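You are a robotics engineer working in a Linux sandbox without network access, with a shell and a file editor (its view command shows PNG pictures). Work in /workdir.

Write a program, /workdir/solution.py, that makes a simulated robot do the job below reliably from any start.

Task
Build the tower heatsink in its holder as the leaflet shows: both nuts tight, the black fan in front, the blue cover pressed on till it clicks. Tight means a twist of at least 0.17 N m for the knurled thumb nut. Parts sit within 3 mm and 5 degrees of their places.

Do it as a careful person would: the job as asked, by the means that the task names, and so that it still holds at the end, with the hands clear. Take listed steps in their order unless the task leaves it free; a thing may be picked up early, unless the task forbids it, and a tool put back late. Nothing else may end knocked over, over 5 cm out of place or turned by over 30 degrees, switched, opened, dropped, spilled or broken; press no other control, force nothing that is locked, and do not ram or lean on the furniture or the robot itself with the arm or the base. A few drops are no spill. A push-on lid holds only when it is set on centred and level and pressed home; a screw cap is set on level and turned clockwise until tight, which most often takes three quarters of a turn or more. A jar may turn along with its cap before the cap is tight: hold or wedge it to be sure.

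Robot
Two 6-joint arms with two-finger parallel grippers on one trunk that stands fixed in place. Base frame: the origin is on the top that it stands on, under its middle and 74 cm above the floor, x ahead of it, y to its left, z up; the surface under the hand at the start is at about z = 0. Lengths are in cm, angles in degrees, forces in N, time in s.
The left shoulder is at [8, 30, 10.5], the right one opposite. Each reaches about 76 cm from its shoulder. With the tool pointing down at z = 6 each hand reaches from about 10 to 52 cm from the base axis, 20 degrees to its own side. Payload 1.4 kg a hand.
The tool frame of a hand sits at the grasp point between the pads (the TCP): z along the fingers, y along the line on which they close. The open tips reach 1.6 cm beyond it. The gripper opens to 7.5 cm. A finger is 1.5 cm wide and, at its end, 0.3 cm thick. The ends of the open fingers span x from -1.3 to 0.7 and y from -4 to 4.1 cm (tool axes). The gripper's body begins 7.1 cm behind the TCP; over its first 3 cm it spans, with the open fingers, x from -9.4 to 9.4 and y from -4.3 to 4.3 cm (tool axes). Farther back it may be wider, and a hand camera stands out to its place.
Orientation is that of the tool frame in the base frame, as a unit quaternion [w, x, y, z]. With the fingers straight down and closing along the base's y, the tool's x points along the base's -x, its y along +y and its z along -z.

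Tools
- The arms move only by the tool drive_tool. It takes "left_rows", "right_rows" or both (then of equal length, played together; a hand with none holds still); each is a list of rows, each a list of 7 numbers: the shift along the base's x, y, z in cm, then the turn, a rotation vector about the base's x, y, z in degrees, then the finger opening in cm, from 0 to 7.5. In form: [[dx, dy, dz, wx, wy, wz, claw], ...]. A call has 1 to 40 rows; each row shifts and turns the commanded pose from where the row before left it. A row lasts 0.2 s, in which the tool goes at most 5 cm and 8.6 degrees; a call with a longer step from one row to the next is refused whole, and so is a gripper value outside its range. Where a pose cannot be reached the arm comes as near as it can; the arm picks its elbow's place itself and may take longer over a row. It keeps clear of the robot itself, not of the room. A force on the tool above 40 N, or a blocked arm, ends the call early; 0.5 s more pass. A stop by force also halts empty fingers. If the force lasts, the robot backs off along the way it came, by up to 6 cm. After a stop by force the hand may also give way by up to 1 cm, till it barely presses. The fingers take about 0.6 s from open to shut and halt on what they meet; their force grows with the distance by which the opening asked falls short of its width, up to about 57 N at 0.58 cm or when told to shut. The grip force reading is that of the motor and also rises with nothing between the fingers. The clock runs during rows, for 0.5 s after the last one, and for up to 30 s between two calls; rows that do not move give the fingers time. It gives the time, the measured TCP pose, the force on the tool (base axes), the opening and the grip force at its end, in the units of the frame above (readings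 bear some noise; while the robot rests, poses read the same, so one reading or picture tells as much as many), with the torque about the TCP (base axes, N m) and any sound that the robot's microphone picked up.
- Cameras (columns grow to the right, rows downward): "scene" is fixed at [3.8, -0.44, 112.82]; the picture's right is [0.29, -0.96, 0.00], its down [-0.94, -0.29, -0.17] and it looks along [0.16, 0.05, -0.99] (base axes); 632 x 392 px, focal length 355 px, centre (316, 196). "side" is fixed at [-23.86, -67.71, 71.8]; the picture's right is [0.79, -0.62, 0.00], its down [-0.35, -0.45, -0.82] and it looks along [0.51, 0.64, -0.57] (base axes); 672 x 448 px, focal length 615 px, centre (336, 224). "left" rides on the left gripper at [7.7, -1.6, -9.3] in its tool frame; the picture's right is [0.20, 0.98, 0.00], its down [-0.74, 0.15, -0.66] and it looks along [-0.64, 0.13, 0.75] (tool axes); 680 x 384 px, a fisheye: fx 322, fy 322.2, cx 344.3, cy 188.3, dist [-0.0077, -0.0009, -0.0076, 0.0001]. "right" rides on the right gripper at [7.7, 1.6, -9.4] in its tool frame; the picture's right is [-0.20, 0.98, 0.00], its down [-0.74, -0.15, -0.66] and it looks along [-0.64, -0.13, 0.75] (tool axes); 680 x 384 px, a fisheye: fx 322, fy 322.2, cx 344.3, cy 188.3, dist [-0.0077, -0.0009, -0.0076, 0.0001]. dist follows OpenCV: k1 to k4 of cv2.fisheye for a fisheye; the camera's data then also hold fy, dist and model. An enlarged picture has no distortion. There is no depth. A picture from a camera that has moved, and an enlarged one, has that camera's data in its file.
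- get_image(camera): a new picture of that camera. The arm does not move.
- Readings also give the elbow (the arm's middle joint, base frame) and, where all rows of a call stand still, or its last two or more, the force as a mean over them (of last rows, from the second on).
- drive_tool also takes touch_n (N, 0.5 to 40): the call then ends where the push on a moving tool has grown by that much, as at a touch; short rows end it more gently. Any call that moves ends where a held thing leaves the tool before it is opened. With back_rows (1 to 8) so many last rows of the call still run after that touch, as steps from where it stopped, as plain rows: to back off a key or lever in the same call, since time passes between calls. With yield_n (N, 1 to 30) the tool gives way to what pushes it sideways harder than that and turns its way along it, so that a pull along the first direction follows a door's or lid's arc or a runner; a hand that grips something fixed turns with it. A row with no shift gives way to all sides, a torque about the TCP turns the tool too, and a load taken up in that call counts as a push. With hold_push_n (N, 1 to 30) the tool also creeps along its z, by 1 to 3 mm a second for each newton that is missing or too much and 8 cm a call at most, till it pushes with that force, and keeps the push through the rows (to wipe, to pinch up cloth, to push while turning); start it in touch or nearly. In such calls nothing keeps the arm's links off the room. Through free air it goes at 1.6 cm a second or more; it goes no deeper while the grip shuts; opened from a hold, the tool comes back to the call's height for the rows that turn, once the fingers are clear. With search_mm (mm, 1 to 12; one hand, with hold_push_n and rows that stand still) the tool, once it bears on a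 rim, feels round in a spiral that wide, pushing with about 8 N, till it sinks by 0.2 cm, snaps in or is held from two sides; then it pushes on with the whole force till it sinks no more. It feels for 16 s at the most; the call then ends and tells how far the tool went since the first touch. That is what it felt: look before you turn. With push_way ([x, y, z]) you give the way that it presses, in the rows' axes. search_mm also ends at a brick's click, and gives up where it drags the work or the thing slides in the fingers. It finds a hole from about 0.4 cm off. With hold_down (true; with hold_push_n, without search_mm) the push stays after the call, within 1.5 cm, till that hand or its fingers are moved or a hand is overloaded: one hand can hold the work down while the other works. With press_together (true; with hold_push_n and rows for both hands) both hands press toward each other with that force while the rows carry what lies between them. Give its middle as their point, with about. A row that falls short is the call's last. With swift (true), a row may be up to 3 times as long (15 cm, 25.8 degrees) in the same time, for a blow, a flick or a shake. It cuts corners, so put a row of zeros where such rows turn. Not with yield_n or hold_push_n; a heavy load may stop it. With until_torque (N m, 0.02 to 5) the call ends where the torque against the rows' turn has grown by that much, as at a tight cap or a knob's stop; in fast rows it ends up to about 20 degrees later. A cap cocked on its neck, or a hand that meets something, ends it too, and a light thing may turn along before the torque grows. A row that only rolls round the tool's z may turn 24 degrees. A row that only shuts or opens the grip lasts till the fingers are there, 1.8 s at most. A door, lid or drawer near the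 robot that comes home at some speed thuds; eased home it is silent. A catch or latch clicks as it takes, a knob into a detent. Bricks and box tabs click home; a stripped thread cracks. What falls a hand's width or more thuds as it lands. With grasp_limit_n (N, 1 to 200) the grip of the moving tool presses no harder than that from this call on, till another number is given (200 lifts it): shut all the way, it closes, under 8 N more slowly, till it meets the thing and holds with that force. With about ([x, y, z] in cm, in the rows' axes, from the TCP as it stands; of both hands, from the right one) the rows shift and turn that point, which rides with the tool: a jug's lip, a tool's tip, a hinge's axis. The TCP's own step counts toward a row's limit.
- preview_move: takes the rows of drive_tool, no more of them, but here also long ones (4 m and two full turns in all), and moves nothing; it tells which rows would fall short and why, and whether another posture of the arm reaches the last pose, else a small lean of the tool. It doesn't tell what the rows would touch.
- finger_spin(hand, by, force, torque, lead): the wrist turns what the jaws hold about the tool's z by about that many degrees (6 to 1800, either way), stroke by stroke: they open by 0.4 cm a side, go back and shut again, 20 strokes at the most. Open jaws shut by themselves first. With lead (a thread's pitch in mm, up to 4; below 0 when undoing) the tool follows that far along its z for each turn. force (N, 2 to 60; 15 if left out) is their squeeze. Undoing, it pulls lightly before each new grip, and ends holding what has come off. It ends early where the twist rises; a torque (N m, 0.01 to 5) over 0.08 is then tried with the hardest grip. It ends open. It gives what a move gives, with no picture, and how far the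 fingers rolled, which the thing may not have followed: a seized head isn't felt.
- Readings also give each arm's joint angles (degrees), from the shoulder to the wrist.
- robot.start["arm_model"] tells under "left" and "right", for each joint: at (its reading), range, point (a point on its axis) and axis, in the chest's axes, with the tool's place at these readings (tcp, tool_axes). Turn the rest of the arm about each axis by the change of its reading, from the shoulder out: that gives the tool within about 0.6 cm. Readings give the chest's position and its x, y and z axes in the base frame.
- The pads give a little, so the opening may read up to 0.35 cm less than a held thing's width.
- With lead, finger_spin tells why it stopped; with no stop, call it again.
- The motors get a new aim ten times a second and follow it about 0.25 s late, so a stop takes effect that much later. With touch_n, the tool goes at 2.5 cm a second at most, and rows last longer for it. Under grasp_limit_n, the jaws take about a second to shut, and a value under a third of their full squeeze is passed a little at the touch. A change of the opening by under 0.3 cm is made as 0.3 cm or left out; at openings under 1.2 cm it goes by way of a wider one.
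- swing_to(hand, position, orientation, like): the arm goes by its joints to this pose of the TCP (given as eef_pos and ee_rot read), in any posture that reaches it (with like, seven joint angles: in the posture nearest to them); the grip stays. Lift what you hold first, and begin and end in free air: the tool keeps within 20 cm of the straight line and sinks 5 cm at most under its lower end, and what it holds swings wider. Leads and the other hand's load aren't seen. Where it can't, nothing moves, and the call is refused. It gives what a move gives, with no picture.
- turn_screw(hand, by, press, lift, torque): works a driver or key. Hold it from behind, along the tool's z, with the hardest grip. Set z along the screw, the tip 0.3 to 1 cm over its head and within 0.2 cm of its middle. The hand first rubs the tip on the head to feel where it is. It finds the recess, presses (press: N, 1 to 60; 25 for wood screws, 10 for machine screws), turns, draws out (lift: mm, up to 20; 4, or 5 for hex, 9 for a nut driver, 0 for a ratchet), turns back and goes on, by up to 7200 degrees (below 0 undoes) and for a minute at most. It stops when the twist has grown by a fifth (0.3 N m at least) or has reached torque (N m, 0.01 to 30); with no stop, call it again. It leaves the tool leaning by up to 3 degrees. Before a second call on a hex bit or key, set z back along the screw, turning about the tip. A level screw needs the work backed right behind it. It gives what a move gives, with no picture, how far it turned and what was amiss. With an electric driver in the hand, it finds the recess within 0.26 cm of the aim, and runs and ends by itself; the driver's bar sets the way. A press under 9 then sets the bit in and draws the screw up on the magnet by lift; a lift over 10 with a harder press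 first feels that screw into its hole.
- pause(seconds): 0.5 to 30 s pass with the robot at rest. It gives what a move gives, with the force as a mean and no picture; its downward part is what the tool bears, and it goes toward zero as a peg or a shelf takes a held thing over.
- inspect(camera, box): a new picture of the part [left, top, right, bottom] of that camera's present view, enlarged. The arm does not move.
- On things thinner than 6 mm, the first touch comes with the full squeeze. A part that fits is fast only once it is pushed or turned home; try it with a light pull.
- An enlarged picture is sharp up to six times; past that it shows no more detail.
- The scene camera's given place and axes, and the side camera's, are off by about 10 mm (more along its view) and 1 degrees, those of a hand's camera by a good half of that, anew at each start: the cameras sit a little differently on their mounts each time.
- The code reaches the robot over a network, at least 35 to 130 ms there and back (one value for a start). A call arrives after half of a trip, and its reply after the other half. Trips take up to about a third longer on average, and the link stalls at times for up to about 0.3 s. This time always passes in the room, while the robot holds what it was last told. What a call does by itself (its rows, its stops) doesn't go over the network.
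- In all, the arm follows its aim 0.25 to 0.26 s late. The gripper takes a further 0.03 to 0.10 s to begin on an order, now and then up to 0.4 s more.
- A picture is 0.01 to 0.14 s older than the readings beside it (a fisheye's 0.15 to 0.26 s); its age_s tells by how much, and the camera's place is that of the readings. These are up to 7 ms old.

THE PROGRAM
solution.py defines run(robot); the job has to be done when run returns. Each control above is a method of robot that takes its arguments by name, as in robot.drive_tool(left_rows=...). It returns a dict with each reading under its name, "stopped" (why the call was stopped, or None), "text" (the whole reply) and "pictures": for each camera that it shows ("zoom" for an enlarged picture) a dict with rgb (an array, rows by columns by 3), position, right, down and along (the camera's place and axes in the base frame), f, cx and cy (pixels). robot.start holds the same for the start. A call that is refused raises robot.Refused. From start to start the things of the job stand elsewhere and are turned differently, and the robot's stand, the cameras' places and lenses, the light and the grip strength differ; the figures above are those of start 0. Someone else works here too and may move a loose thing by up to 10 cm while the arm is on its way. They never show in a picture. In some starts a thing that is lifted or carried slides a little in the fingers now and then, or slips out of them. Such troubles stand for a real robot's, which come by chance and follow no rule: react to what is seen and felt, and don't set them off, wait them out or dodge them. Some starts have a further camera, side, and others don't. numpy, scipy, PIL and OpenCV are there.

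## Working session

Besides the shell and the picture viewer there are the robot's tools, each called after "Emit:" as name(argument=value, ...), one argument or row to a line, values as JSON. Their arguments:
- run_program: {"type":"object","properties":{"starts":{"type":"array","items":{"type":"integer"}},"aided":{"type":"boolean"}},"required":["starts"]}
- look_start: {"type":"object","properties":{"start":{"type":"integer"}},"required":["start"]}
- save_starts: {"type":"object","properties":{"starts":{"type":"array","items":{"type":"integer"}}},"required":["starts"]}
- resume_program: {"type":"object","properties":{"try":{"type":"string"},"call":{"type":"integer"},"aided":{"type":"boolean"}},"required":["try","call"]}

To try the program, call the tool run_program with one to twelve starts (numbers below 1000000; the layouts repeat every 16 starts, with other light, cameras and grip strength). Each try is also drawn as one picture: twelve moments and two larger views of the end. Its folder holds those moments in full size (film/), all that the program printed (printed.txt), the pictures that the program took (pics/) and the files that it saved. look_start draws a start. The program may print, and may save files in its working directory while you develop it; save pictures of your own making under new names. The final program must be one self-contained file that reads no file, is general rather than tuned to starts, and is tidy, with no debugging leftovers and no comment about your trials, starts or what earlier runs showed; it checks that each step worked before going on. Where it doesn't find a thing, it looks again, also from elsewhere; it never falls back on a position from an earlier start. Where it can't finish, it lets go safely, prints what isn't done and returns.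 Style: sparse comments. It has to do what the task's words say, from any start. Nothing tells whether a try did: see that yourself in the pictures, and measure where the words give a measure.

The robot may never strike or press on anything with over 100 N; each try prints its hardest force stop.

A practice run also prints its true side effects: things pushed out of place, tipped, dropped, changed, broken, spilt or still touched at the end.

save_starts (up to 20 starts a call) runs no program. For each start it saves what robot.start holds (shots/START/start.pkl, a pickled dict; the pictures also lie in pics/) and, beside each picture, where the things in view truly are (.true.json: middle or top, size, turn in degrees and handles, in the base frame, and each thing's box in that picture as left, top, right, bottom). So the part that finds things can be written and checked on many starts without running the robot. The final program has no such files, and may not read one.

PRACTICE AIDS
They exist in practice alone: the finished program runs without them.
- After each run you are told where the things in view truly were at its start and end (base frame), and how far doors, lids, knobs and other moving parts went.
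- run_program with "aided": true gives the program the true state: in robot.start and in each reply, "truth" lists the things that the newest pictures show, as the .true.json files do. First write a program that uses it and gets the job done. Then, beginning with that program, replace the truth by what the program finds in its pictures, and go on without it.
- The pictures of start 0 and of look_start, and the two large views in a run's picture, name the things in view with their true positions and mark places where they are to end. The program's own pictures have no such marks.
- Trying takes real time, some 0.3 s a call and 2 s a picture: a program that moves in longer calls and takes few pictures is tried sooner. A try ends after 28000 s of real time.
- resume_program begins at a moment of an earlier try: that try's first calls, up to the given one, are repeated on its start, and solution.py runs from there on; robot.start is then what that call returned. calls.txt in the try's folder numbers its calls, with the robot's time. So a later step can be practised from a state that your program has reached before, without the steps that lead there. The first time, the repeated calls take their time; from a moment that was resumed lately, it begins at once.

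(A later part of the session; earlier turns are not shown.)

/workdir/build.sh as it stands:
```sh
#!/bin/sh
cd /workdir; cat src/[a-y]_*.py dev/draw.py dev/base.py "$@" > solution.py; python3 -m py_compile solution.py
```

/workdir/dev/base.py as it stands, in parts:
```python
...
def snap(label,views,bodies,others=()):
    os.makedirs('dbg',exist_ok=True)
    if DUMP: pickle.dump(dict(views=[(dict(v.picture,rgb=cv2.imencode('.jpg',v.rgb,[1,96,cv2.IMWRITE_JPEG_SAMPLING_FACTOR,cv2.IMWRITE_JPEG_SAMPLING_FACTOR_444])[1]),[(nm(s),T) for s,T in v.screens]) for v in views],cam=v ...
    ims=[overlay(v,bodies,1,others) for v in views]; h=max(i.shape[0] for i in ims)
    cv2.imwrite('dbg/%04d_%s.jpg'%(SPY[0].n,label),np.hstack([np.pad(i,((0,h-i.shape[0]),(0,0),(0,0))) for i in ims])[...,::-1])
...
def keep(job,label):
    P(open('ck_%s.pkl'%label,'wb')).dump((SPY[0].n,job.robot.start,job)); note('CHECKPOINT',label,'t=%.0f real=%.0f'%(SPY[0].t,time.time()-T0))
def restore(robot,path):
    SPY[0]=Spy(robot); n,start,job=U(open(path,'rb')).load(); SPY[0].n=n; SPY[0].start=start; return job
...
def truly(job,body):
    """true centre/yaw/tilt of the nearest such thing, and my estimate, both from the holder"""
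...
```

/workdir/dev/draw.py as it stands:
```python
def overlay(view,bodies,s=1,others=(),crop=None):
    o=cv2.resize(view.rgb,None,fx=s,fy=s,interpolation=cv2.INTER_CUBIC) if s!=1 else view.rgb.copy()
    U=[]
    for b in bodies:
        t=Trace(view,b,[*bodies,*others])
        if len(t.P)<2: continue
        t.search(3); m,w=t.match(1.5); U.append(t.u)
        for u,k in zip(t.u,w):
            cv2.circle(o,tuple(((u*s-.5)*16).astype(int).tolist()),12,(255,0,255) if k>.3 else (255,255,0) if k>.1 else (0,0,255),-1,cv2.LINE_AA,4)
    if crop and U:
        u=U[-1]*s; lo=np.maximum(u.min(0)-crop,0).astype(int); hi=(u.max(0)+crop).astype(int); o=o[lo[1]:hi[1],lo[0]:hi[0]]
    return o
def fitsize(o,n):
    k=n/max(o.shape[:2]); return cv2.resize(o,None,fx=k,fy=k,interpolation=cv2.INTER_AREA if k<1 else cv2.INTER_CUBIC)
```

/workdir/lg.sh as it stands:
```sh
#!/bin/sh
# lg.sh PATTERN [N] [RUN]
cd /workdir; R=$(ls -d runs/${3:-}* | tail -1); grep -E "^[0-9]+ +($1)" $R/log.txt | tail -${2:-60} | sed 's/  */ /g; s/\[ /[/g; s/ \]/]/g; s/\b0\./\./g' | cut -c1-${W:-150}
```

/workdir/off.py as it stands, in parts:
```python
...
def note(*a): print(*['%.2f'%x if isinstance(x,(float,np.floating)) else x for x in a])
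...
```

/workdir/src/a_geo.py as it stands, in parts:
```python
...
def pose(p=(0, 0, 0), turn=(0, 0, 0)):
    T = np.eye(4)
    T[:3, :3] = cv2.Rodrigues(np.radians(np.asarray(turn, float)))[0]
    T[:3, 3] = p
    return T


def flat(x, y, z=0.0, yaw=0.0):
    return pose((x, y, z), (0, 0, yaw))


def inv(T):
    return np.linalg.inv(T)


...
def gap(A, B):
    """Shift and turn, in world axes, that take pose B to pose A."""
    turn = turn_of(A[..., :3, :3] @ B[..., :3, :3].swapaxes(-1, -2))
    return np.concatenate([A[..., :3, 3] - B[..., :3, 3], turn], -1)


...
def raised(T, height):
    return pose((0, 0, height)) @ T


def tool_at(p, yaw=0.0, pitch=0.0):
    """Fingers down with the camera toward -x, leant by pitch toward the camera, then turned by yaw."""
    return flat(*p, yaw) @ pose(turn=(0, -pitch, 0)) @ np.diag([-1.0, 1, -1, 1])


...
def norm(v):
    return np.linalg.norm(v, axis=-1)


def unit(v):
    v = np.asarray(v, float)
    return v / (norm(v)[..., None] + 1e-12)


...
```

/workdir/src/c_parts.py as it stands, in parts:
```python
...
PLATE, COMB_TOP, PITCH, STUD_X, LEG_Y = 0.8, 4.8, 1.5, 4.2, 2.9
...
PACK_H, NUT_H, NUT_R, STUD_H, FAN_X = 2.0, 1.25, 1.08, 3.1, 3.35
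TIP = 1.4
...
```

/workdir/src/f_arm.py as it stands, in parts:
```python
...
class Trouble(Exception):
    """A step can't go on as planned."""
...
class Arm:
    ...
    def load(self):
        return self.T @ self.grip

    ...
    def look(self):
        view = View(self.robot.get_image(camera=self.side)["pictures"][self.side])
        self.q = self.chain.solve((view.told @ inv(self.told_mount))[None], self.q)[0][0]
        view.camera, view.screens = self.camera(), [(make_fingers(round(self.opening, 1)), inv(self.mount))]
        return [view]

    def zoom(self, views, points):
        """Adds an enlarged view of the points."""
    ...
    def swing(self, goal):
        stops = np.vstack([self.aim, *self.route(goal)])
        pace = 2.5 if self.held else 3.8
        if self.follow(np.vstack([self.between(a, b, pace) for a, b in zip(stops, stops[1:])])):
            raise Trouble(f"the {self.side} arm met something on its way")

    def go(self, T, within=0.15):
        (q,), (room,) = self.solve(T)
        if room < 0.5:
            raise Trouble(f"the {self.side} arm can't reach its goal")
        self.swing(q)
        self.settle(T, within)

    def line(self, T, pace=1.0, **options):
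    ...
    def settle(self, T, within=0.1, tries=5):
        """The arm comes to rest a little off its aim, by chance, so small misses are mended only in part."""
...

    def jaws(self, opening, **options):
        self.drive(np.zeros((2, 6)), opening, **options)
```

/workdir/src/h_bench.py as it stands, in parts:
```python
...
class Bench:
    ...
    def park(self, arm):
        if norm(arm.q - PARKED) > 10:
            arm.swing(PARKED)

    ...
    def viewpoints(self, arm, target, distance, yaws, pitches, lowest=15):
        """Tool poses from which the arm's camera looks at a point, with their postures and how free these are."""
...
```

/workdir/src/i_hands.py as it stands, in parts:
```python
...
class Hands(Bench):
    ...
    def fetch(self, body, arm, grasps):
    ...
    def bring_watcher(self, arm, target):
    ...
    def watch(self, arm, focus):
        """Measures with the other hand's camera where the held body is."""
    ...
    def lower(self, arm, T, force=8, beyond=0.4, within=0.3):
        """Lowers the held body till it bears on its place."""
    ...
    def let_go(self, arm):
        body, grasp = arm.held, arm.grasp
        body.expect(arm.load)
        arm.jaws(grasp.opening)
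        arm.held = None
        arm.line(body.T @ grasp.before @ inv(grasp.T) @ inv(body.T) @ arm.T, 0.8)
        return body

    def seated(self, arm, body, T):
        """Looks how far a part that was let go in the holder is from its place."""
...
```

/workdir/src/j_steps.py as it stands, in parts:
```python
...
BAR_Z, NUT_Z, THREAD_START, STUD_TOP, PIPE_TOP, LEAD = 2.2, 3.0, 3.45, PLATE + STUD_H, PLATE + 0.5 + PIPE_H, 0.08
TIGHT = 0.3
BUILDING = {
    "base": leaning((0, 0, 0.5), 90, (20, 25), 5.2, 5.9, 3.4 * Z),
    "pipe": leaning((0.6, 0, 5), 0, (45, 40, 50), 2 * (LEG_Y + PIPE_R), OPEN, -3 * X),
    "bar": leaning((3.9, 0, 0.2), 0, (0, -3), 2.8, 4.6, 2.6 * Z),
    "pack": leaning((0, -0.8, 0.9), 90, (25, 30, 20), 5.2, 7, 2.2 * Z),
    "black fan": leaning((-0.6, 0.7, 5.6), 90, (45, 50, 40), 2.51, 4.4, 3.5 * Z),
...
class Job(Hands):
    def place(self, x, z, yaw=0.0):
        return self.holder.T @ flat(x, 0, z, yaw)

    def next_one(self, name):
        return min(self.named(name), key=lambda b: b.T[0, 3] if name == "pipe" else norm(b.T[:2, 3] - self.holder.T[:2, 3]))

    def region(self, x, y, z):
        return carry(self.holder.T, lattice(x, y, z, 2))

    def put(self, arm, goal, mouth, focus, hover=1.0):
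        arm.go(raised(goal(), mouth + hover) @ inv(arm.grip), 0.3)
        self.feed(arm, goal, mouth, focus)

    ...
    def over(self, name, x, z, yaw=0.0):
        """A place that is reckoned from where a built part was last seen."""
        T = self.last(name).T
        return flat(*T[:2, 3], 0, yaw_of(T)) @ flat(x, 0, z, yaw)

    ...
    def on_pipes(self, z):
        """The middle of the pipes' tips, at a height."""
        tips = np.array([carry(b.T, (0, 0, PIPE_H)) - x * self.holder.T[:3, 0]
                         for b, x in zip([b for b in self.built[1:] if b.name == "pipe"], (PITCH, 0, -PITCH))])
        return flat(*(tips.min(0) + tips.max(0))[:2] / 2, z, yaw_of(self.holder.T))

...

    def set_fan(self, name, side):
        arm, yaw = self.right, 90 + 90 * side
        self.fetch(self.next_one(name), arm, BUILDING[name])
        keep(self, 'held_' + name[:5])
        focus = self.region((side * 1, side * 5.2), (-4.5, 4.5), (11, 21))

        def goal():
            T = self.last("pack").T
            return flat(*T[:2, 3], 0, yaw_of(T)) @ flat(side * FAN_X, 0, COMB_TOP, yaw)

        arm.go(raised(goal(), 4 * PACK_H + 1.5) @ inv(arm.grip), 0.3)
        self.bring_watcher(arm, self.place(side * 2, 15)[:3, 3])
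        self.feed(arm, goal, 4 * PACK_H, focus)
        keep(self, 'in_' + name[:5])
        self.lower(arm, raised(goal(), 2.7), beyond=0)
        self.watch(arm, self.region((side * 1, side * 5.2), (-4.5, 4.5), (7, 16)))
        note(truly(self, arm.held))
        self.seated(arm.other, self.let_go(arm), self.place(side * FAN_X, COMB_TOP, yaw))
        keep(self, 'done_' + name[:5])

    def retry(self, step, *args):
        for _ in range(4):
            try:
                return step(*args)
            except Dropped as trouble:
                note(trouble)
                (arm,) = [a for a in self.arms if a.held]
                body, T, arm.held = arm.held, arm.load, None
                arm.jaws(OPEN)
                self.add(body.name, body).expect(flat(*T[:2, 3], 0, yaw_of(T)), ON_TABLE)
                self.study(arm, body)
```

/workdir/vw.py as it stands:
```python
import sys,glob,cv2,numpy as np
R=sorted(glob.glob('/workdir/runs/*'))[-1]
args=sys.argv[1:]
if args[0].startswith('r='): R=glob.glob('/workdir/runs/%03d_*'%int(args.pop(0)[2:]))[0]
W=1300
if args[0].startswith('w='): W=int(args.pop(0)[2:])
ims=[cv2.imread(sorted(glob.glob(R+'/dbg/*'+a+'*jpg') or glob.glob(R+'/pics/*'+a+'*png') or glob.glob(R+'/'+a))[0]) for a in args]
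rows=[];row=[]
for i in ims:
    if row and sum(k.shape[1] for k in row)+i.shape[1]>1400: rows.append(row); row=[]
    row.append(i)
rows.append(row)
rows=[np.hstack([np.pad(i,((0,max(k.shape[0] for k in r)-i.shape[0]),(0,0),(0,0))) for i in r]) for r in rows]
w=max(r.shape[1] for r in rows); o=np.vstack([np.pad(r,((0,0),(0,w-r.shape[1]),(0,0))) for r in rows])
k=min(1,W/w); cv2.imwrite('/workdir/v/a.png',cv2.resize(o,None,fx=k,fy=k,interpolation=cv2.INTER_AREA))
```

```bash
cd /workdir && W=80 ./lg.sh "watch |try|hover|dip|side|down|level" 90
```

```text
520 watch .50 [.2 -.01 -.4 1.04 -.14 -.11] [.04 .04 .03 .15 .19 .19]
520 try .15 0
526 hover2 [.09 .31 .59 -3.91 .07] [2.75 .36 .65] [-.03 .01]
527 dip [.12 .29 .12 -3.74 .03] [1.95 -.42 3.87] [.04 .06]
528 side [.23 -.08 .04 -3.57 -.13] [1.62 .41 .02] [.04 -.03]
529 down [.15 -.38 -.73 -3.56 -.29] [2.05 .9 .03] [.02 .03]
530 level [.14 -.22 -1.73 -.61 -.27] [2.24 .59 .38] [-.05 -.01]
533 watch .49 [-.08 .12 .04 .16 -.04 .09] [.04 .04 .03 .14 .18 .18]
533 try .15 0
535 hover0 [.11 .22 .64 -4.1 -.1] [2.23 .9 .35] [.02 .02]
536 dip [.09 .24 -.12 -4.11 -.1] [2.25 .49 .35] [.04 .01]
537 side [.28 -.29 -.05 -4.09 -.53] [1.43 .95 .35] [.01 -.02]
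538 down [.19 -.29 -.65 -3.39 -.31] [2.3 .97 .6] [.05 .02]
539 level [.09 -.17 -1.42 -.67 -.42] [1.95 .6 .47] [. .02]
542 watch .50 [. .01 -.02 -.02 -. .03] [.04 .04 .02 .14 .18 .17]
542 try .05 0
544 hover0 [.06 .33 .59 -4.03 -.07] [2.43 .48 .08] [. .01]
545 dip [.05 .28 .17 -3.88 -.19] [1.71 -.36 3.77] [.03 .07]
546 side [.06 -.12 -.05 -3.78 -.47] [1.92 .33 .13] [.01 .03]
547 down [.08 -.25 -.64 -3.18 -.44] [1.63 1.03 .35] [.01 .05]
548 level [.06 -.18 -1.53 -.84 -.44] [2.05 .59 .18] [-.02 -.02]
551 watch .49 [.02 . .04 .09 -. -.04] [.04 .04 .02 .14 .18 .17]
551 try .25 0
557 hover2 [.2 .18 .58 -4.17 -.05] [2.14 1.02 .47] [-.03 .04]
558 dip [.22 .18 -.1 -4.2 .02] [1.33 .43 .05] [-.05 .03]
559 side [.44 -.06 -.03 -3.57 .15] [1.64 1.26 .24] [.05 .01]
560 down [.4 .03 -.27 -2.37 -.09] [2.15 .67 6.32] [-.23 .12]
563 watch .49 [-. .03 -.02 -.23 .08 .06] [.03 .04 .02 .13 .17 .17]
563 try .15 .12
565 hover0 [.2 .35 .58 -3.97 .46] [2.29 .36 .52] [.02 .01]
566 dip [.23 .43 -.09 -3.9 .43] [1.78 .3 .55] [.04 .03]
567 side [.28 -.05 -.13 -3.99 .02] [.09 .13 -1.3] [.01 -.03]
568 down [.23 -.2 -.74 -3.25 .01] [2.59 1.57 .52] [.03 .]
569 level [.11 -.19 -1.61 -.75 -.01] [1.84 .56 .48] [.03 .03]
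572 watch .48 [.03 -.06 . .07 -.01 -.04] [.03 .04 .02 .13 .17 .17]
572 try .15 -.12
574 hover0 [.17 .11 .61 -3.82 .39] [2.56 .32 .6] [.08 .02]
575 dip [.23 .17 -.03 -3.82 .4] [2.03 .38 .52] [.03 .03]
576 side [.35 -.3 -.08 -3.91 -.08] [.28 1.08 -1.] [-.01 -.02]
577 down [.22 -.31 -.64 -3.22 -.2] [2.34 1.91 .62] [.03 .01]
578 level [.1 -.24 -1.55 -.67 -.04] [2.2 .45 .] [-.04 .01]
581 watch .48 [-.01 .02 -.02 -.03 -.09 -.03] [.03 .04 .02 .13 .17 .16]
581 try .35 0
583 hover0 [.38 .24 .59 -4.03 -.06] [1.83 .22 .14] [.03 -.01]
584 dip [.3 .15 .01 -4.03 -.06] [1.16 .4 .06] [-.01 .01]
585 side [.35 -.2 -.04 -4.1 -.25] [.82 .61 -.22] [.01 -.01]
586 down [.21 -.28 -.65 -3.05 .01] [2.38 1.29 .93] [-.02 .06]
587 level [.18 -.19 -1.56 -.63 -.09] [2.02 .54 .21] [-.02 -.01]
590 watch .49 [-.03 .02 .03 .08 -. -.01] [.03 .04 .02 .13 .17 .16]
590 try -.05 0
592 hover0 [-.04 .32 .65 -3.95 .48] [2.55 .38 .35] [.03 .02]
593 dip [-.09 .35 .19 -3.7 .38] [2.13 -.24 4.11] [.07 .08]
594 side [.11 .03 .17 -3.25 .13] [1.27 1.21 1.66] [.07 .02]
595 down [-.01 .27 -.02 -1.6 .1] [1.3 -.58 6.31] [.16 .12]
598 watch .49 [-.01 .02 -.04 -.03 -.03 -.] [.03 .04 .02 .13 .17 .16]
598 try .15 0
602 hover1 [.19 .19 .6 -3.95 -.13] [2.08 .29 .4] [-.04 -.01]
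603 dip [.24 .22 -.09 -3.95 -.13] [2.22 .47 .56] [.01 .05]
604 side [.24 -.24 -.13 -4.04 -.39] [1.93 .55 .2] [-.04 .04]
605 down [.23 -.24 -.63 -3.11 -.29] [2.37 1.37 .66] [.07 .04]
606 level [.05 -.19 -1.64 -.46 -.52] [1.47 .4 -.21] [-.05 -.04]
609 watch .48 [-.01 -.01 .01 -.03 .02 .05] [.03 .04 .02 .13 .17 .16]
609 try .15 0
611 hover0 [.17 .3 .62 -4.09 -.16] [2.31 .55 .39] [.05 -.01]
612 dip [.08 .26 .04 -4.09 -.16] [2.09 .33 .31] [.02 -.01]
613 side [.23 -.23 -.03 -4.08 -.44] [1.47 1.11 -.13] [.03 .03]
614 down [.09 -.25 -.59 -3.29 -.37] [2.12 1.37 -.01] [.03 -.04]
615 level [.06 -.17 -1.48 -.76 -.67] [1.75 .28 .18] [-.01 .02]
618 watch .49 [.05 -.09 .02 .03 -.08 -.14] [.03 .04 .02 .13 .17 .16]
```

```bash
cd /workdir && python3 - <<'E'
s=open('src/f_arm.py').read()
s=s.replace('''    def jaws(self''','''    def alight(self, T, within=0.1):
        """Brings the load to T from above; the joints' friction then stays as it is on the way further down."""
        for k in range(4):
            if k:
                self.aim = self.aim + 0.7 * (self.q - self.aim)
            self.line(raised(T, 0.5) @ inv(self.grip), 0.3)
            self.line(T @ inv(self.grip), 0.2)
            if norm(gap(T, self.load)[:3] * [1, 1, 0.6]) < within:
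                return

    def jaws(self''')
open('src/f_arm.py','w').write(s)
s=open('src/j_steps.py').read()
a=s.index("    def set_fan"); b=s.index('    def retry')
s=s[:a]+'''    def set_fan(self, name, side):
        arm, yaw = self.right, 90 + 90 * side
        self.fetch(self.next_one(name), arm, BUILDING[name])
        focus = self.region((side * 1, side * 5.2), (-4.5, 4.5), (11, 21))

        def at(out, y, z, tilt=0.0):
            return self.over("pack", 0, PACKS_TOP) @ pose((side * (FAN_X + out), y, z), (-tilt, 0, 0)) @ flat(0, 0, 0, yaw)

        arm.go(at(0, 0, 1.5) @ inv(arm.grip), 0.3)
        self.bring_watcher(arm, self.place(side * 2, 15)[:3, 3])
        # One rail dips beside the packs and is drawn against them, so that the other one clears them.
        for out in (0.12, 0.18, 0.06, 0.12, 0.25, 0.0):
            arm.line(at(out, 0.2, 1.1, 4) @ inv(arm.grip), 0.4)
            self.watch(arm, focus)
            arm.alight(at(out, 0.2, 0.6, 4))
            for way in ((out, 0.2, -0.08, 4), (out - 0.05, -0.33, -0.15, 4), (out - 0.05, -0.33, -0.75, 3)):
                arm.line(at(*way) @ inv(arm.grip), 0.15)
                note('hook', gap(arm.load, at(0, 0, 0)), arm.force, arm.torque)
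            if arm.load[2, 3] < PACKS_TOP - 0.45:
                break
        else:
            raise Trouble(f"the {name} doesn't go into its grooves")
        arm.line(at(0, -0.05, -1.5) @ inv(arm.grip), 0.2)
        self.lower(arm, at(0, -0.05, -5.3), beyond=0)
        self.watch(arm, self.region((side * 1, side * 5.2), (-4.5, 4.5), (7, 16)))
        note(truly(self, arm.held))
        self.seated(arm.other, self.let_go(arm), self.place(side * FAN_X, COMB_TOP, yaw))
        keep(self, 'done_' + name[:5])

    def set_cover(self):
        arm = self.right
        self.fetch(self.next_one("cover"), arm, BUILDING["cover"])
        self.bring_watcher(arm, self.place(0, 14)[:3, 3]) if 0 else None
        self.put(arm, lambda: self.on_pipes(PACKS_TOP), PIPE_TOP - PACKS_TOP, self.region((-3, 3), (-4.2, 4.2), (11, 16)))
        T = self.on_pipes(PACKS_TOP)
        keep(self, 'on_cover')
        for depth in np.arange(-0.2, 3, 0.3):
            arm.line(raised(T, -depth) @ inv(arm.grip), 0.15)
            note('press', depth, gap(arm.load, T), arm.force, arm.torque, [l for l in arm.reply['text'].split('\\n') if 'click' in l])
            if 'click' in arm.reply['text']:
                note(arm.reply['text'], list(arm.reply))
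                break
        arm.line(T @ inv(arm.grip), 0.3)
        self.seated(arm, self.let_go(arm), T)

'''+s[b:]
s=s.replace("TIGHT = 0.3","PACKS_TOP, TIGHT = COMB_TOP + 4 * PACK_H, 0.3")
open('src/j_steps.py','w').write(s)
E
cat > dev/t2.py <<'E'
def run(robot):
    j=restore(robot,'/workdir/runs/025_start3/ck_pack3.pkl')
    j.retry(j.set_fan,'white fan',1)
    j.retry(j.set_fan,'black fan',-1)
    j.retry(j.set_cover)
    j.park(j.right)
E
./build.sh dev/t2.py
```

```text
(no output)
```

Emit:
resume_program(
  try="025_start3",
  call=486,
  aided=true,
)

```text
start 3: the program ran to its end; ended at 1562 s after 185 calls; force stops 1, the hardest at 40 N; side effects: none; picture: runs/034_start3/film.png
truly, at the start (base frame, cm): copper base block middle [28.2, 19.4, 1.6], turned 58.0 degrees; looped heat pipe middle [40.6, 18.5, 7.0], turned -90.0 degrees; looped heat pipe middle [44.4, 18.5, 7.0], turned -90.0 degrees; looped heat pipe middle [48.4, 18.5, 7.0], turned -90.0 degrees; clamp bar middle [60.1, 26.3, 0.9], turned -110.0 degrees; fin pack middle [18.6, -14.3, 1.0], turned 95.0 degrees; fin pack middle [23.1, -40.1, 1.0], turned -98.0 degrees; fin pack middle [16.2, -1.3, 1.0], turned -49.0 degrees; fin pack middle [36.5, -43.7, 1.0], turned -40.0 degrees; slide-on fan middle [35.1, -26.2, 4.2], turned -116.0 degrees; slide-on fan middle [44.8, -31.8, 4.2], turned -128.0 degrees; knurled thumb nut middle [25.6, -1.1, 0.7], turned -63.0 degrees; knurled thumb nut middle [33.5, 6.2, 0.7], turned -114.0 degrees; top cover middle [45.5, 1.7, 0.7], turned -105.0 degrees; carton middle [48.0, 43.5, 4.5], turned 0.0 degrees; tower heatsink leaflet middle [62.2, -10.5, 13.3], turned -91.0 degrees
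truly, at the end (base frame, cm): copper base block middle [37.0, -10.5, 2.4], turned 89.0 degrees; clamp bar middle [37.1, -10.4, 3.1], turned 89.0 degrees; fin pack middle [37.0, -10.6, 5.8], turned 90.0 degrees; fin pack middle [37.0, -10.6, 9.8], turned 90.0 degrees; fin pack middle [37.0, -10.6, 7.8], turned -90.0 degrees; fin pack middle [37.0, -10.6, 11.8], turned 90.0 degrees; slide-on fan middle [33.7, -10.6, 8.9], turned -90.0 degrees; slide-on fan middle [40.3, -10.6, 8.9], turned 90.0 degrees; knurled thumb nut middle [32.8, -10.4, 3.7], turned -69.0 degrees; top cover middle [37.0, -10.5, 13.5], turned 90.0 degrees; carton middle [48.0, -59.5, 4.5], turned 0.0 degrees
```

```bash
cd /workdir && W=150 ./lg.sh "watch|hook|lower|TRUE|seated|align|feed|press|CHECK|relay|grip" 90; grep -A30 "click" $(ls -d runs/* | tail -1)/log.txt | tail -30 | cut -c1-300
```

```text
486 relay white fan right .48 [14. -3.] -120.00
497 grip white fan .53 [-.08 -.02 .08 .05 .35 -.3] .54 [-.08 -.02 .1 .1 .35 -.32]
499 lower True [-.16 -.03 .02 .17 .56 .04] [-.2 -1.5 -.5]
513 grip white fan .58 [.02 . -.09 -.15 -.19 .14] .58 [-.07 .02 -.15 -.25 -.39 .24]
515 watchers 29 [.69 -.64 -.33]
520 watch .50 [.23 -.15 .01 -.01 -.2 -.13] [.04 .05 .03 .16 .2 .2]
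525 hook [.04 .3 .16 -3.67 .12 .17] [1.9 -.48 3.97] [.04 .06 .03]
526 hook [.15 .08 .1 -3.12 -.02 .04] [2.09 .51 2.88] [.1 .03 -.04]
527 hook [.06 .37 -.13 -1.24 .14 .03] [.81 -1.18 7.32] [.12 .14 .02]
530 watch .49 [-.04 . .01 .28 .24 -.03] [.04 .04 .03 .15 .18 .18]
535 hook [.11 .14 -.14 -3.98 .21 -.11] [2.05 .61 .6] [.03 . .]
536 hook [.14 -.38 -.29 -4.07 .15 -.23] [1.77 .45 -.21] [.02 .02 -.02]
537 hook [.18 -.41 -.86 -3.45 .09 -.34] [2.02 .93 .18] [-.03 .02 -.02]
539 lower True [.02 .03 3.23 .22 -.22 -.08] [-2.3 -1. -1.8]
541 grip white fan .65 [-.03 -. -.14 -.22 -.35 -.04] .69 [-.02 .04 -.15 -.68 -.44 -.46]
543 lower True [-.07 .16 3.28 .29 .2 -.16] [-2. -.4 -1.8]
545 grip white fan .35 [.04 -.02 -.1 -.16 -.29 -.15] .64 [.04 .05 -.27 -.73 .51 -.27]
549 lower False [-.04 -.14 -.05 -.24 -.12 -.09] [1.73 .82 -.08]
551 watch .41 [.15 -.06 -.11 -.71 .12 -.66] [.05 .04 .03 .17 .28 .19]
551 TRUE [3.3 . 11.6] yaw 90.0 tilt 1 | mine [3.43 -.1 11.49] 89.7 .9
555 seated white fan .45 [.02 -.12 -.23 .14 2.08 -.16] TRUE [3.4 . 8.9] yaw 90.0 tilt 2 | mine [3.52 -.13 8.72] 89.8 2.1
555 CHECKPOINT done_white t=1308 real=253
566 grip black fan .49 [-.1 .03 .01 .1 -.01 .12] .50 [-.11 .01 .02 .36 -.04 .47]
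567 watchers 24 [.65 -.69 -.33]
572 watch .50 [.11 -.28 -.34 .24 -.52 -.05] [.04 .04 .03 .17 .19 .18]
575 hook [-.15 .13 -.12 -4.09 -.09 .02] [.39 .19 .01] [.04 .02 -.01]
576 hook [-.1 -.17 -.16 -3.74 -.14 .08] [1.66 1.89 .75] [.06 .04 -.02]
577 hook [-.04 -.1 -.35 -2.4 -.37 -.08] [-.25 .36 8.72] [-.41 -.05 -.05]
580 watch .49 [.04 -.06 -.02 .03 .03 -.08] [.04 .04 .03 .16 .18 .18]
585 hook [-.24 .21 -.1 -4.25 .12 -.21] [1.3 .63 .36] [.05 .05 .02]
586 hook [-.13 -.17 -.15 -3.9 -.02 -.36] [.71 1.17 .95] [.06 .03 .01]
587 hook [-.06 -.09 -.39 -2.65 -.38 .03] [.17 .23 7.17] [-.33 -.02 -.08]
590 watch .50 [.03 .05 .02 -.08 -.12 .05] [.03 .04 .03 .16 .18 .18]
595 hook [-.07 .16 -.08 -4.21 .18 -.02] [1.5 .4 .5] [.01 .03 .]
596 hook [.01 -.1 -.14 -3.7 -.02 -.01] [1.64 1.21 .42] [.04 .03 .]
597 hook [.09 -.04 -.34 -2.29 -.46 -.26] [-.14 .11 7.38] [-.4 .01 -.05]
600 watch .49 [-.01 .01 -.03 .05 .02 -.01] [.03 .03 .03 .16 .18 .18]
605 hook [-.17 .25 -.21 -3.83 .02 -.] [1.33 .12 .09] [.02 .01 .01]
606 hook [.1 -.14 -.14 -3.81 -.23 -.29] [.95 .92 .21] [.02 .01 .]
607 hook [.13 -.32 -.75 -3.7 -.35 -.25] [.68 .85 .35] [-.03 -.05 -.02]
609 lower False [.04 -.13 -.03 -.67 -.12 -.31] [1.39 .41 .37]
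611 watch .49 [.03 .01 -.02 -.19 -.01 .14] [.03 .03 .03 .15 .17 .17]
611 TRUE [-3.3 . 11.7] yaw -90.0 tilt 1 | mine [-3.23 -.12 11.6] 89.9 .9
615 seated black fan .52 [.2 -.13 -.18 . -.71 .] TRUE [-3.3 . 8.9] yaw -90.0 tilt 1 | mine [-3.19 -.12 8.77] -90.0 .7
615 CHECKPOINT done_black t=1418 real=458
615 relay cover left .96 [21.5 .] 120.00
628 grip cover .69 [.1 .02 .05 .12 .01 -.15] .75 [.06 .05 .1 .45 -1.27 .13]
644 grip cover .62 [-.02 . .02 -.16 -.08 -.07] .63 [-.02 .01 .02 -.43 -.13 -.12]
649 grip cover .64 [-.02 .02 .02 -.35 -.13 -.08] .64 [-.02 .03 .02 -.49 -.12 -.06]
649 align .00 [-.15 . .14 .4 .19 -.26] TRUE [.2 -.1 14.9] yaw 90.0 tilt 1 | mine [.15 . 14.86] -89.7 .4
654 feed [. . .5] [-.01 .01 -.48 .1 -.15 -.21] [.87 .4 .38]
654 CHECKPOINT on_cover t=1533 real=602
655 press -.20 [-.05 .03 .16 .12 -.01 -.09] [1.58 .59 .78] [-.02 . -.03] []
656 press .10 [-.05 .08 .09 .37 -.27 -.07] [1.32 -.43 4.46] [.01 .12 -.02] []
657 press .40 [-.05 .11 .02 .53 -.23 -.22] [.75 -.95 8.28] [-.03 .1 .03] []
658 press .70 [-.09 .16 -.03 1.01 -.41 -.17] [.39 -1.92 11.48] [-.08 .15 .01] []
659 press 1.00 [-.13 .19 -.17 1.27 -.52 -.11] [1.02 -3.16 17.14] [-.19 .52 .12] []
660 press 1.30 [-.11 .2 -.24 1.55 -.6 -.13] [-.27 -3.96 21.14] [-.25 .47 .13] []
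661 press 1.60 [-.19 .22 -.38 1.72 -.59 -.2] [.74 -6.11 24.88] [-.24 .74 .27] []
662 press 1.90 [-.24 .22 -.61 1.96 -.51 -.18] [1.01 -5.54 24.75] [-.21 .87 .4] []
663 press 2.20 [-.25 .25 -.85 2.22 -.42 -.23] [.97 -7.03 28.13] [-.23 1.03 .47] []
664 press 2.50 [-.26 .35 -.92 2.55 -.6 -.19] [.16 -9.39 34.06] [-.26 .96 .51] []
665 press 2.80 [-.13 .45 -.18 3.45 -1.69 -.2] [.12 -10.42 39.25] [-.09 .41 .29] []
670 seated cover .71 [.02 .22 . .32 -.01 .11] TRUE [. . 13.5] yaw 90.0 tilt 0 | mine [.01 .22 13.5] -89.9 .3
```

```bash
cd /workdir && R=runs/034_start3; grep -E "^(55[0-3]|61[1-3]|65[0-9]|66[0-9]) " $R/moves.txt | sed 's/  */ /g; s/\[ /[/g; s/ \]/]/g; s/\b0\./\./g' | cut -c1-230; cat $R/printed.txt | tail; tail -22 $R/calls.txt | head -8; python3 vw.py 0649_grip 0670_seated
```

```text
552 drive t1306 r n2 d[. . . . . .] c4.40 -> p[41.12 -10.62 14.46] F[-.76 .25 -.57] M[-.03 . .02] o4.43 g0 
553 drive t1308 r n7 d[-.03 -.08 3.46 -.16 -.05 -.06] c4.40 -> p[41.16 -10.65 18.05] F[-1.98 -.48 -.92] M[-.02 .02 -.02] o4.43 g0 
612 drive t1416 r n2 d[. . . . . .] c4.40 -> p[33.38 -10.53 14.92] F[-.73 .34 -.52] M[. .01 .01] o4.43 g0 
613 drive t1418 r n7 d[.11 .02 3.55 -.26 -.68 -.27] c4.40 -> p[33.5 -10.4 18.48] F[-1.2 -.4 -.54] M[.03 -.01 .] o4.43 g0 
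650 drive t1527 r n3 d[-.03 .04 -.23 -.05 -.17 -.11] c0.00 -> p[37.29 -10.54 16.05] F[1.77 .58 .69] M[-.02 .02 -.01] o4.72 g52 
651 drive t1528 r n3 d[-.02 -.01 .05 .09 -.02 -.13] c0.00 -> p[37.3 -10.55 16.09] F[1.13 .53 -.43] M[. -.02 .01] o4.70 g53 
652 drive t1529 r n3 d[-.03 -.01 .04 .09 -.02 -.13] c0.00 -> p[37.16 -10.53 16.19] F[1.1 .26 .42] M[-.01 .04 .03] o4.70 g53 
653 drive t1530 r n3 d[.03 -.02 -. -.09 .11 .03] c0.00 -> p[37.25 -10.58 16.24] F[-1. -.3 -1.13] M[-.02 .03 -.03] o4.70 g53 
654 drive t1533 r n8 d[. .01 -.75 . -. -.] c0.00 -> p[37.22 -10.56 15.46] F[.87 .4 .38] M[-.02 .03 -.05] o4.70 g53 
655 drive t1534 r n5 d[. . -.3 . -. -.] c0.00 -> p[37.18 -10.54 15.1] F[1.58 .59 .78] M[-.02 . -.03] o4.70 g53 
656 drive t1536 r n5 d[. . -.3 . -. -.] c0.00 -> p[37.17 -10.5 15.03] F[1.32 -.43 4.46] M[.01 .12 -.02] o4.70 g53 
657 drive t1538 r n5 d[. . -.3 . -. -.] c0.00 -> p[37.17 -10.47 14.96] F[.75 -.95 8.28] M[-.03 .1 .03] o4.70 g53 
658 drive t1539 r n5 d[. . -.3 . -. -.] c0.00 -> p[37.13 -10.44 14.9] F[.39 -1.92 11.48] M[-.08 .15 .01] o4.70 g53 
659 drive t1541 r n5 d[. . -.3 . -. -.] c0.00 -> p[37.09 -10.42 14.76] F[1.02 -3.16 17.14] M[-.19 .52 .12] o4.70 g53 
660 drive t1542 r n5 d[. . -.3 . -. -.] c0.00 -> p[37.1 -10.42 14.69] F[-.27 -3.96 21.14] M[-.25 .47 .13] o4.72 g53 
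661 drive t1544 r n5 d[. . -.3 . -. -.] c0.00 -> p[37.03 -10.4 14.55] F[.74 -6.11 24.88] M[-.24 .74 .27] o4.72 g53 
662 drive t1546 r n5 d[. . -.3 . -. -.] c0.00 -> p[36.98 -10.41 14.31] F[1.01 -5.54 24.75] M[-.21 .87 .4] o4.72 g53 
663 drive t1547 r n5 d[. . -.3 . -. -.] c0.00 -> p[36.97 -10.39 14.07] F[.97 -7.03 28.13] M[-.23 1.03 .47] o4.72 g52 
664 drive t1549 r n5 d[. . -.3 . -. -.] c0.00 -> p[36.95 -10.29 14.] F[.16 -9.39 34.06] M[-.26 .96 .51] o4.74 g53 
665 drive t1550 r n5 d[. . -.3 . -. -.] c0.00 -> p[37.05 -10.23 14.74] F[.12 -10.42 39.25] M[-.09 .41 .29] o4.74 g53 stopped in row 5 (right hand): the force on the tool passed its limit at 40 N (the readings are from after the st
666 drive t1552 r n7 d[.18 -.34 .2 -3.49 1.64 .21] c0.00 -> p[37.29 -10.09 14.81] F[-2.81 -3.18 8.78] M[.3 -.3 .04] o4.74 g53 
667 drive t1554 r n2 d[. . . . . .] c6.60 -> p[37.21 -10.26 14.41] F[-.57 -.04 2.8] M[.05 . .04] o6.62 g0 
668 drive t1555 r n5 d[-.03 .24 1.67 .52 .79 .38] c6.60 -> p[37.24 -10.4 15.82] F[-1.68 -.64 -.81] M[-.01 -.02 -.05] o6.62 g0 
650 1526.6 s drive_tool
651 1527.8 s drive_tool
652 1529.0 s drive_tool
653 1530.4 s drive_tool
654 1532.6 s drive_tool
655 1534.2 s drive_tool
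656 1535.9 s drive_tool
657 1537.5 s drive_tool
```

View /workdir/v/a.png

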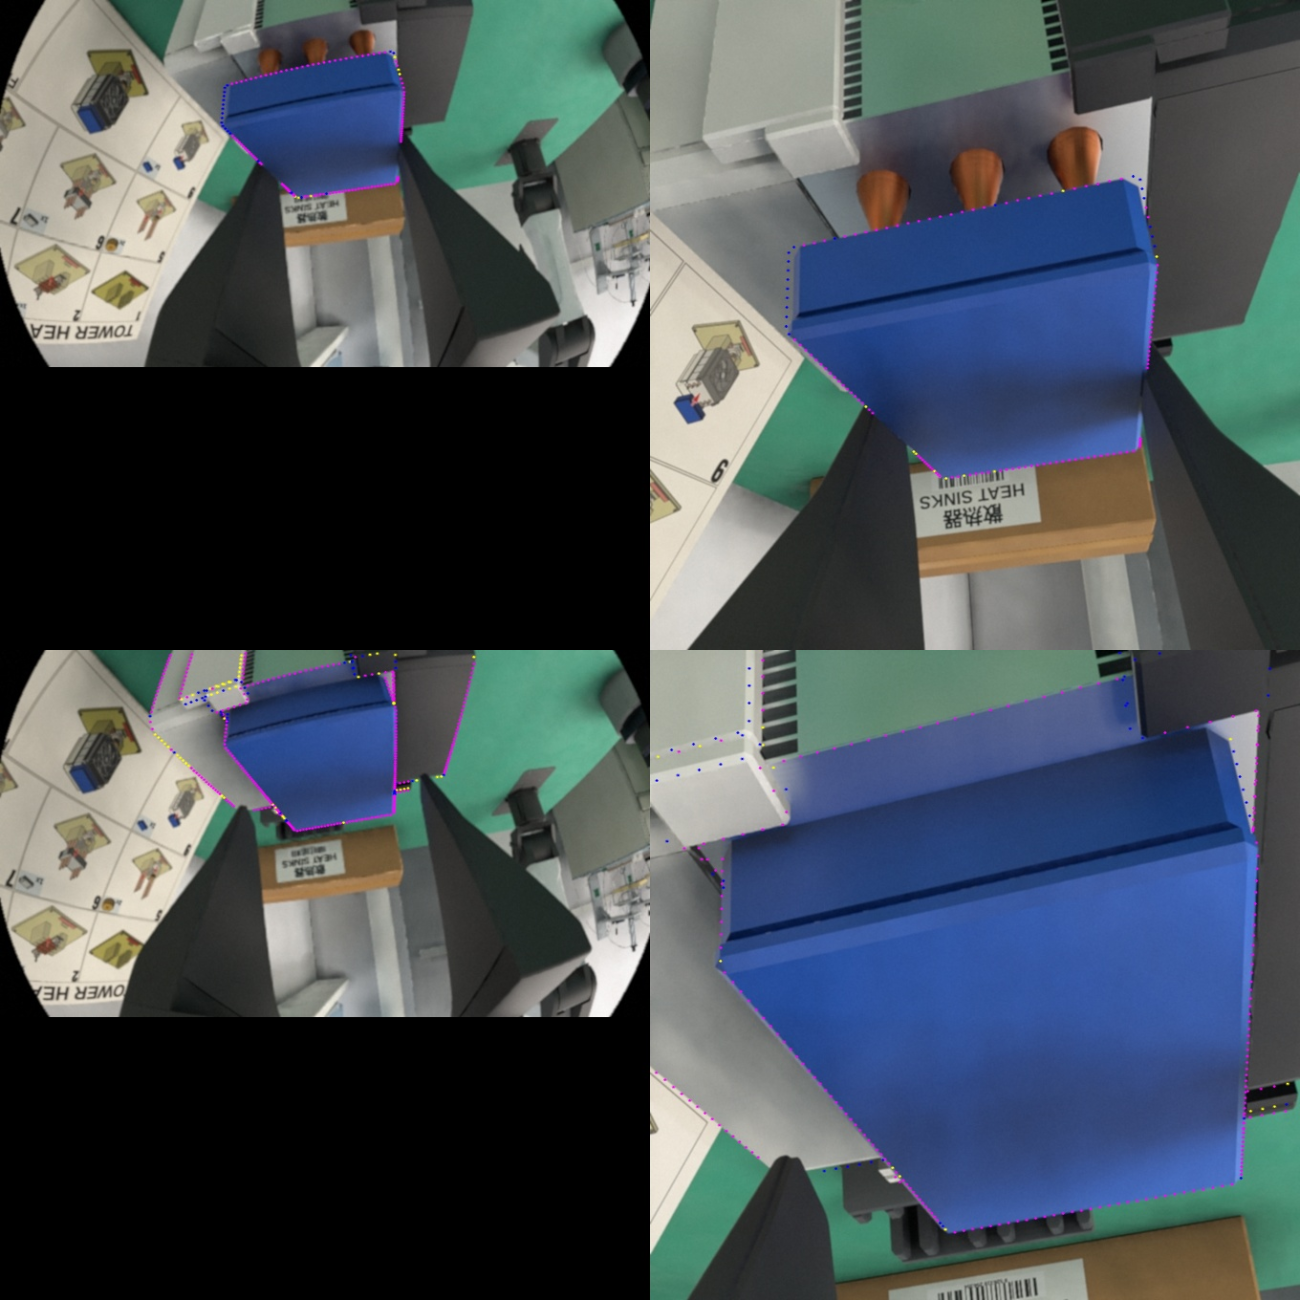

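```bash
cd /workdir && cat > dev/t2.py <<'E'
def run(robot):
    j=self=restore(robot,'/workdir/runs/025_start3/ck_pack3.pkl'); arm=j.right; eye=j.left
    self.fetch(self.next_one("cover"), arm, BUILDING["cover"])
    focus=self.region((-3, 3), (-4.2, 4.2), (11, 16))
    arm.go(raised(self.on_pipes(PACKS_TOP),6)@inv(arm.grip),.3)
    T,q=j.viewpoints(eye,j.place(0,14)[:3,3],22,range(-45,46,15),range(0,61,10))
    aim=(T@eye.mount)[:,:3,2]; eye.swing(q[norm(aim-unit([.5,-1,0.05])).argmin()])
    def peek(l,f=focus):
        v=eye.look(); eye.zoom(v,f); snap(l,v[1:],[]); note(l,[ (t['centre'],t['foot_top_z']) for t in SPY[0].truth if 'cover' in t['name']])
    peek('under',self.region((-3,3),(-4,4),(18,21)))
    self.put(arm, lambda: self.on_pipes(PACKS_TOP), PIPE_TOP - PACKS_TOP, focus)
    T = self.on_pipes(PACKS_TOP)
    arm.line(raised(T,0.2)@inv(arm.grip),.15)
    body=self.let_go(arm); peek('rest')
    self.seated(arm,body,T)
    P=T@tool_at((0,0,1.4),90,10)@pose((0,0,-TIP))
    arm.line(raised(P,3)); arm.jaws(0); arm.settle(raised(P,.6),.1)
    for depth in np.arange(-0.3, 3.1, 0.3):
        arm.line(raised(P, -depth), 0.15)
        note('press', depth, gap(arm.T, P), arm.force, arm.torque, [k for k in arm.reply if not k.startswith(('left','right','chest'))], len(arm.reply['text']))
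        open('texts.txt','a').write(arm.reply['text']+'\n=====\n')
        peek('p')
    arm.line(raised(P,2),.3); peek('end')
E
./build.sh dev/t2.py
```

```text
(no output)
```

Emit:
resume_program(
  try="025_start3",
  call=486,
  aided=true,
)

```text
start 3: the program ran to its end; ended at 1320 s after 95 calls; force stops 2, the hardest at 42 N; side effects: none; picture: runs/035_start3/film.png
truly, at the start (base frame, cm): copper base block middle [28.2, 19.4, 1.6], turned 58.0 degrees; looped heat pipe middle [40.6, 18.5, 7.0], turned -90.0 degrees; looped heat pipe middle [44.4, 18.5, 7.0], turned -90.0 degrees; looped heat pipe middle [48.4, 18.5, 7.0], turned -90.0 degrees; clamp bar middle [60.1, 26.3, 0.9], turned -110.0 degrees; fin pack middle [18.6, -14.3, 1.0], turned 95.0 degrees; fin pack middle [23.1, -40.1, 1.0], turned -98.0 degrees; fin pack middle [16.2, -1.3, 1.0], turned -49.0 degrees; fin pack middle [36.5, -43.7, 1.0], turned -40.0 degrees; slide-on fan middle [35.1, -26.2, 4.2], turned -116.0 degrees; slide-on fan middle [44.8, -31.8, 4.2], turned -128.0 degrees; knurled thumb nut middle [25.6, -1.1, 0.7], turned -63.0 degrees; knurled thumb nut middle [33.5, 6.2, 0.7], turned -114.0 degrees; top cover middle [45.5, 1.7, 0.7], turned -105.0 degrees; carton middle [48.0, 43.5, 4.5], turned 0.0 degrees; tower heatsink leaflet middle [62.2, -10.5, 13.3], turned -91.0 degrees
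truly, at the end (base frame, cm): copper base block middle [37.0, -10.5, 2.4], turned 89.0 degrees; looped heat pipe middle [35.5, -10.5, 7.6], turned -90.0 degrees; clamp bar middle [37.1, -10.5, 3.1], turned 89.0 degrees; fin pack middle [37.0, -10.5, 5.8], turned 90.0 degrees; fin pack middle [37.0, -10.5, 9.8], turned 90.0 degrees; fin pack middle [37.0, -10.5, 7.8], turned -90.0 degrees; fin pack middle [37.0, -10.5, 11.8], turned 90.0 degrees; slide-on fan middle [35.1, -26.2, 4.2], turned -116.0 degrees; slide-on fan middle [44.8, -31.8, 4.2], turned -128.0 degrees; knurled thumb nut middle [32.8, -10.4, 3.7], turned -69.0 degrees; top cover middle [37.0, -10.5, 13.5], turned 90.0 degrees; tower heatsink leaflet middle [62.2, -10.5, 13.3], turned -91.0 degrees
```

```bash
cd /workdir && W=170 ./lg.sh "under|rest|seated|press|p |end|feed" 90; R=$(ls -d runs/* | tail -1); grep -v -E "^(left|right|chest)" $R/texts.txt | sort | uniq -c | cut -c1-200 | head -30; python3 vw.py under rest _end
```

```text
521 under [([37.1, -10.7, 19.6], [18.8, 20.4])]
529 feed [. . .5] [-.08 -.01 -.53 -.11 .24 .26] [1.99 .6 .16]
534 rest [([37.0, -10.5, 13.7], [13.0, 14.4])]
536 seated cover .56 [. .07 .05 .63 -.26 .19] TRUE [. . 13.7] yaw 90.0 tilt 0 | mine [-. .06 13.55] -89.8 .7
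543 press -.30 [-.08 .05 .38 .23 .13 .07] [.42 .33 .88] [.02 .01 .] ['stopped', 'text', 't', 'truth', 'pictures'] 823
545 p [([37.0, -10.5, 13.7], [13.0, 14.4])]
546 press .00 [-.12 .01 .26 .31 -.12 .14] [1.23 .97 6.58] [-.01 . -.01] ['stopped', 'text', 't', 'truth', 'pictures'] 833
548 p [([37.0, -10.5, 13.7], [12.9, 14.4])]
549 press .30 [-.1 -.01 .18 .39 -.52 .03] [1.05 .82 11.57] [-.05 .06 .] ['stopped', 'text', 't', 'truth', 'pictures'] 833
551 p [([37.0, -10.5, 13.6], [12.9, 14.4])]
552 press .60 [-.08 -.01 .03 .47 -.6 .02] [.52 1.04 14.33] [-.04 .02 .01] ['stopped', 'text', 't', 'heard', 'truth', 'pictures'] 855
554 p [([37.0, -10.5, 13.5], [12.8, 14.2])]
555 press .90 [-.08 -.1 -.08 .54 -1. -.] [-.78 .71 21.66] [-.06 .04 .03] ['stopped', 'text', 't', 'truth', 'pictures'] 847
557 p [([37.0, -10.5, 13.5], [12.8, 14.2])]
558 press 1.20 [-.12 -.12 -.16 .62 -1.09 -.01] [-.96 .32 22.86] [-.05 .04 -.01] ['stopped', 'text', 't', 'truth', 'pictures'] 845
560 p [([37.0, -10.5, 13.5], [12.8, 14.2])]
561 press 1.50 [-.17 -.09 -.39 .37 -1.32 -.03] [-1.01 -.02 25.53] [-.02 .04 -.01] ['stopped', 'text', 't', 'truth', 'pictures'] 846
563 p [([37.0, -10.5, 13.5], [12.8, 14.2])]
564 press 1.80 [-.16 -.13 -.59 .37 -1.48 -.04] [-1.38 .12 26.55] [-.06 .05 .] ['stopped', 'text', 't', 'truth', 'pictures'] 840
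566 p [([37.0, -10.5, 13.5], [12.8, 14.2])]
567 press 2.10 [-.15 -.15 -.68 .53 -1.64 -.13] [-2.03 .48 30.29] [-.05 .07 .] ['stopped', 'text', 't', 'truth', 'pictures'] 840
569 p [([37.0, -10.5, 13.5], [12.8, 14.2])]
570 press 2.40 [-.16 -.14 -.75 .69 -1.81 -.06] [-2.51 .67 37.18] [-.04 .05 -.01] ['stopped', 'text', 't', 'truth', 'pictures'] 845
572 p [([37.0, -10.5, 13.5], [12.8, 14.2])]
573 press 2.70 [-.28 -.14 -.03 1.08 -2.85 -.21] [-2.2 .9 16.1] [-.02 .03 .02] ['stopped', 'text', 't', 'stops so far', 'stopped in row 3 (right hand)', 'truth', 'pictures
575 p [([37.0, -10.5, 13.5], [12.8, 14.2])]
576 press 3.00 [-.33 -.12 -.02 1.24 -3. -.3] [-1.5 .1 13.9] [. .05 .02] ['stopped', 'text', 't', 'stops so far', 'stopped in row 14 (right hand)', 'truth', 'pictures'] 96
578 p [([37.0, -10.5, 13.5], [12.8, 14.2])]
581 end [([37.0, -10.5, 13.5], [12.8, 14.2])]
     12 =====
      1 heard: snap
      1 stopped in row 14 (right hand): the force on the tool passed its limit at 42 N (the readings are from after the stop); the commanded pose is now the measured one
      1 stopped in row 3 (right hand): the force on the tool passed its limit at 42 N (the readings are from after the stop); the commanded pose is now the measured one
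      1 stops so far: 1, the hardest at 42 N
      1 stops so far: 2, the hardest at 42 N
      1 t: 1295.2
      1 t: 1297.0
      1 t: 1298.9
      1 t: 1300.8
      1 t: 1302.6
      1 t: 1304.5
      1 t: 1306.4
      1 t: 1308.2
      1 t: 1310.1
      1 t: 1312.0
      1 t: 1313.5
      1 t: 1317.0
```

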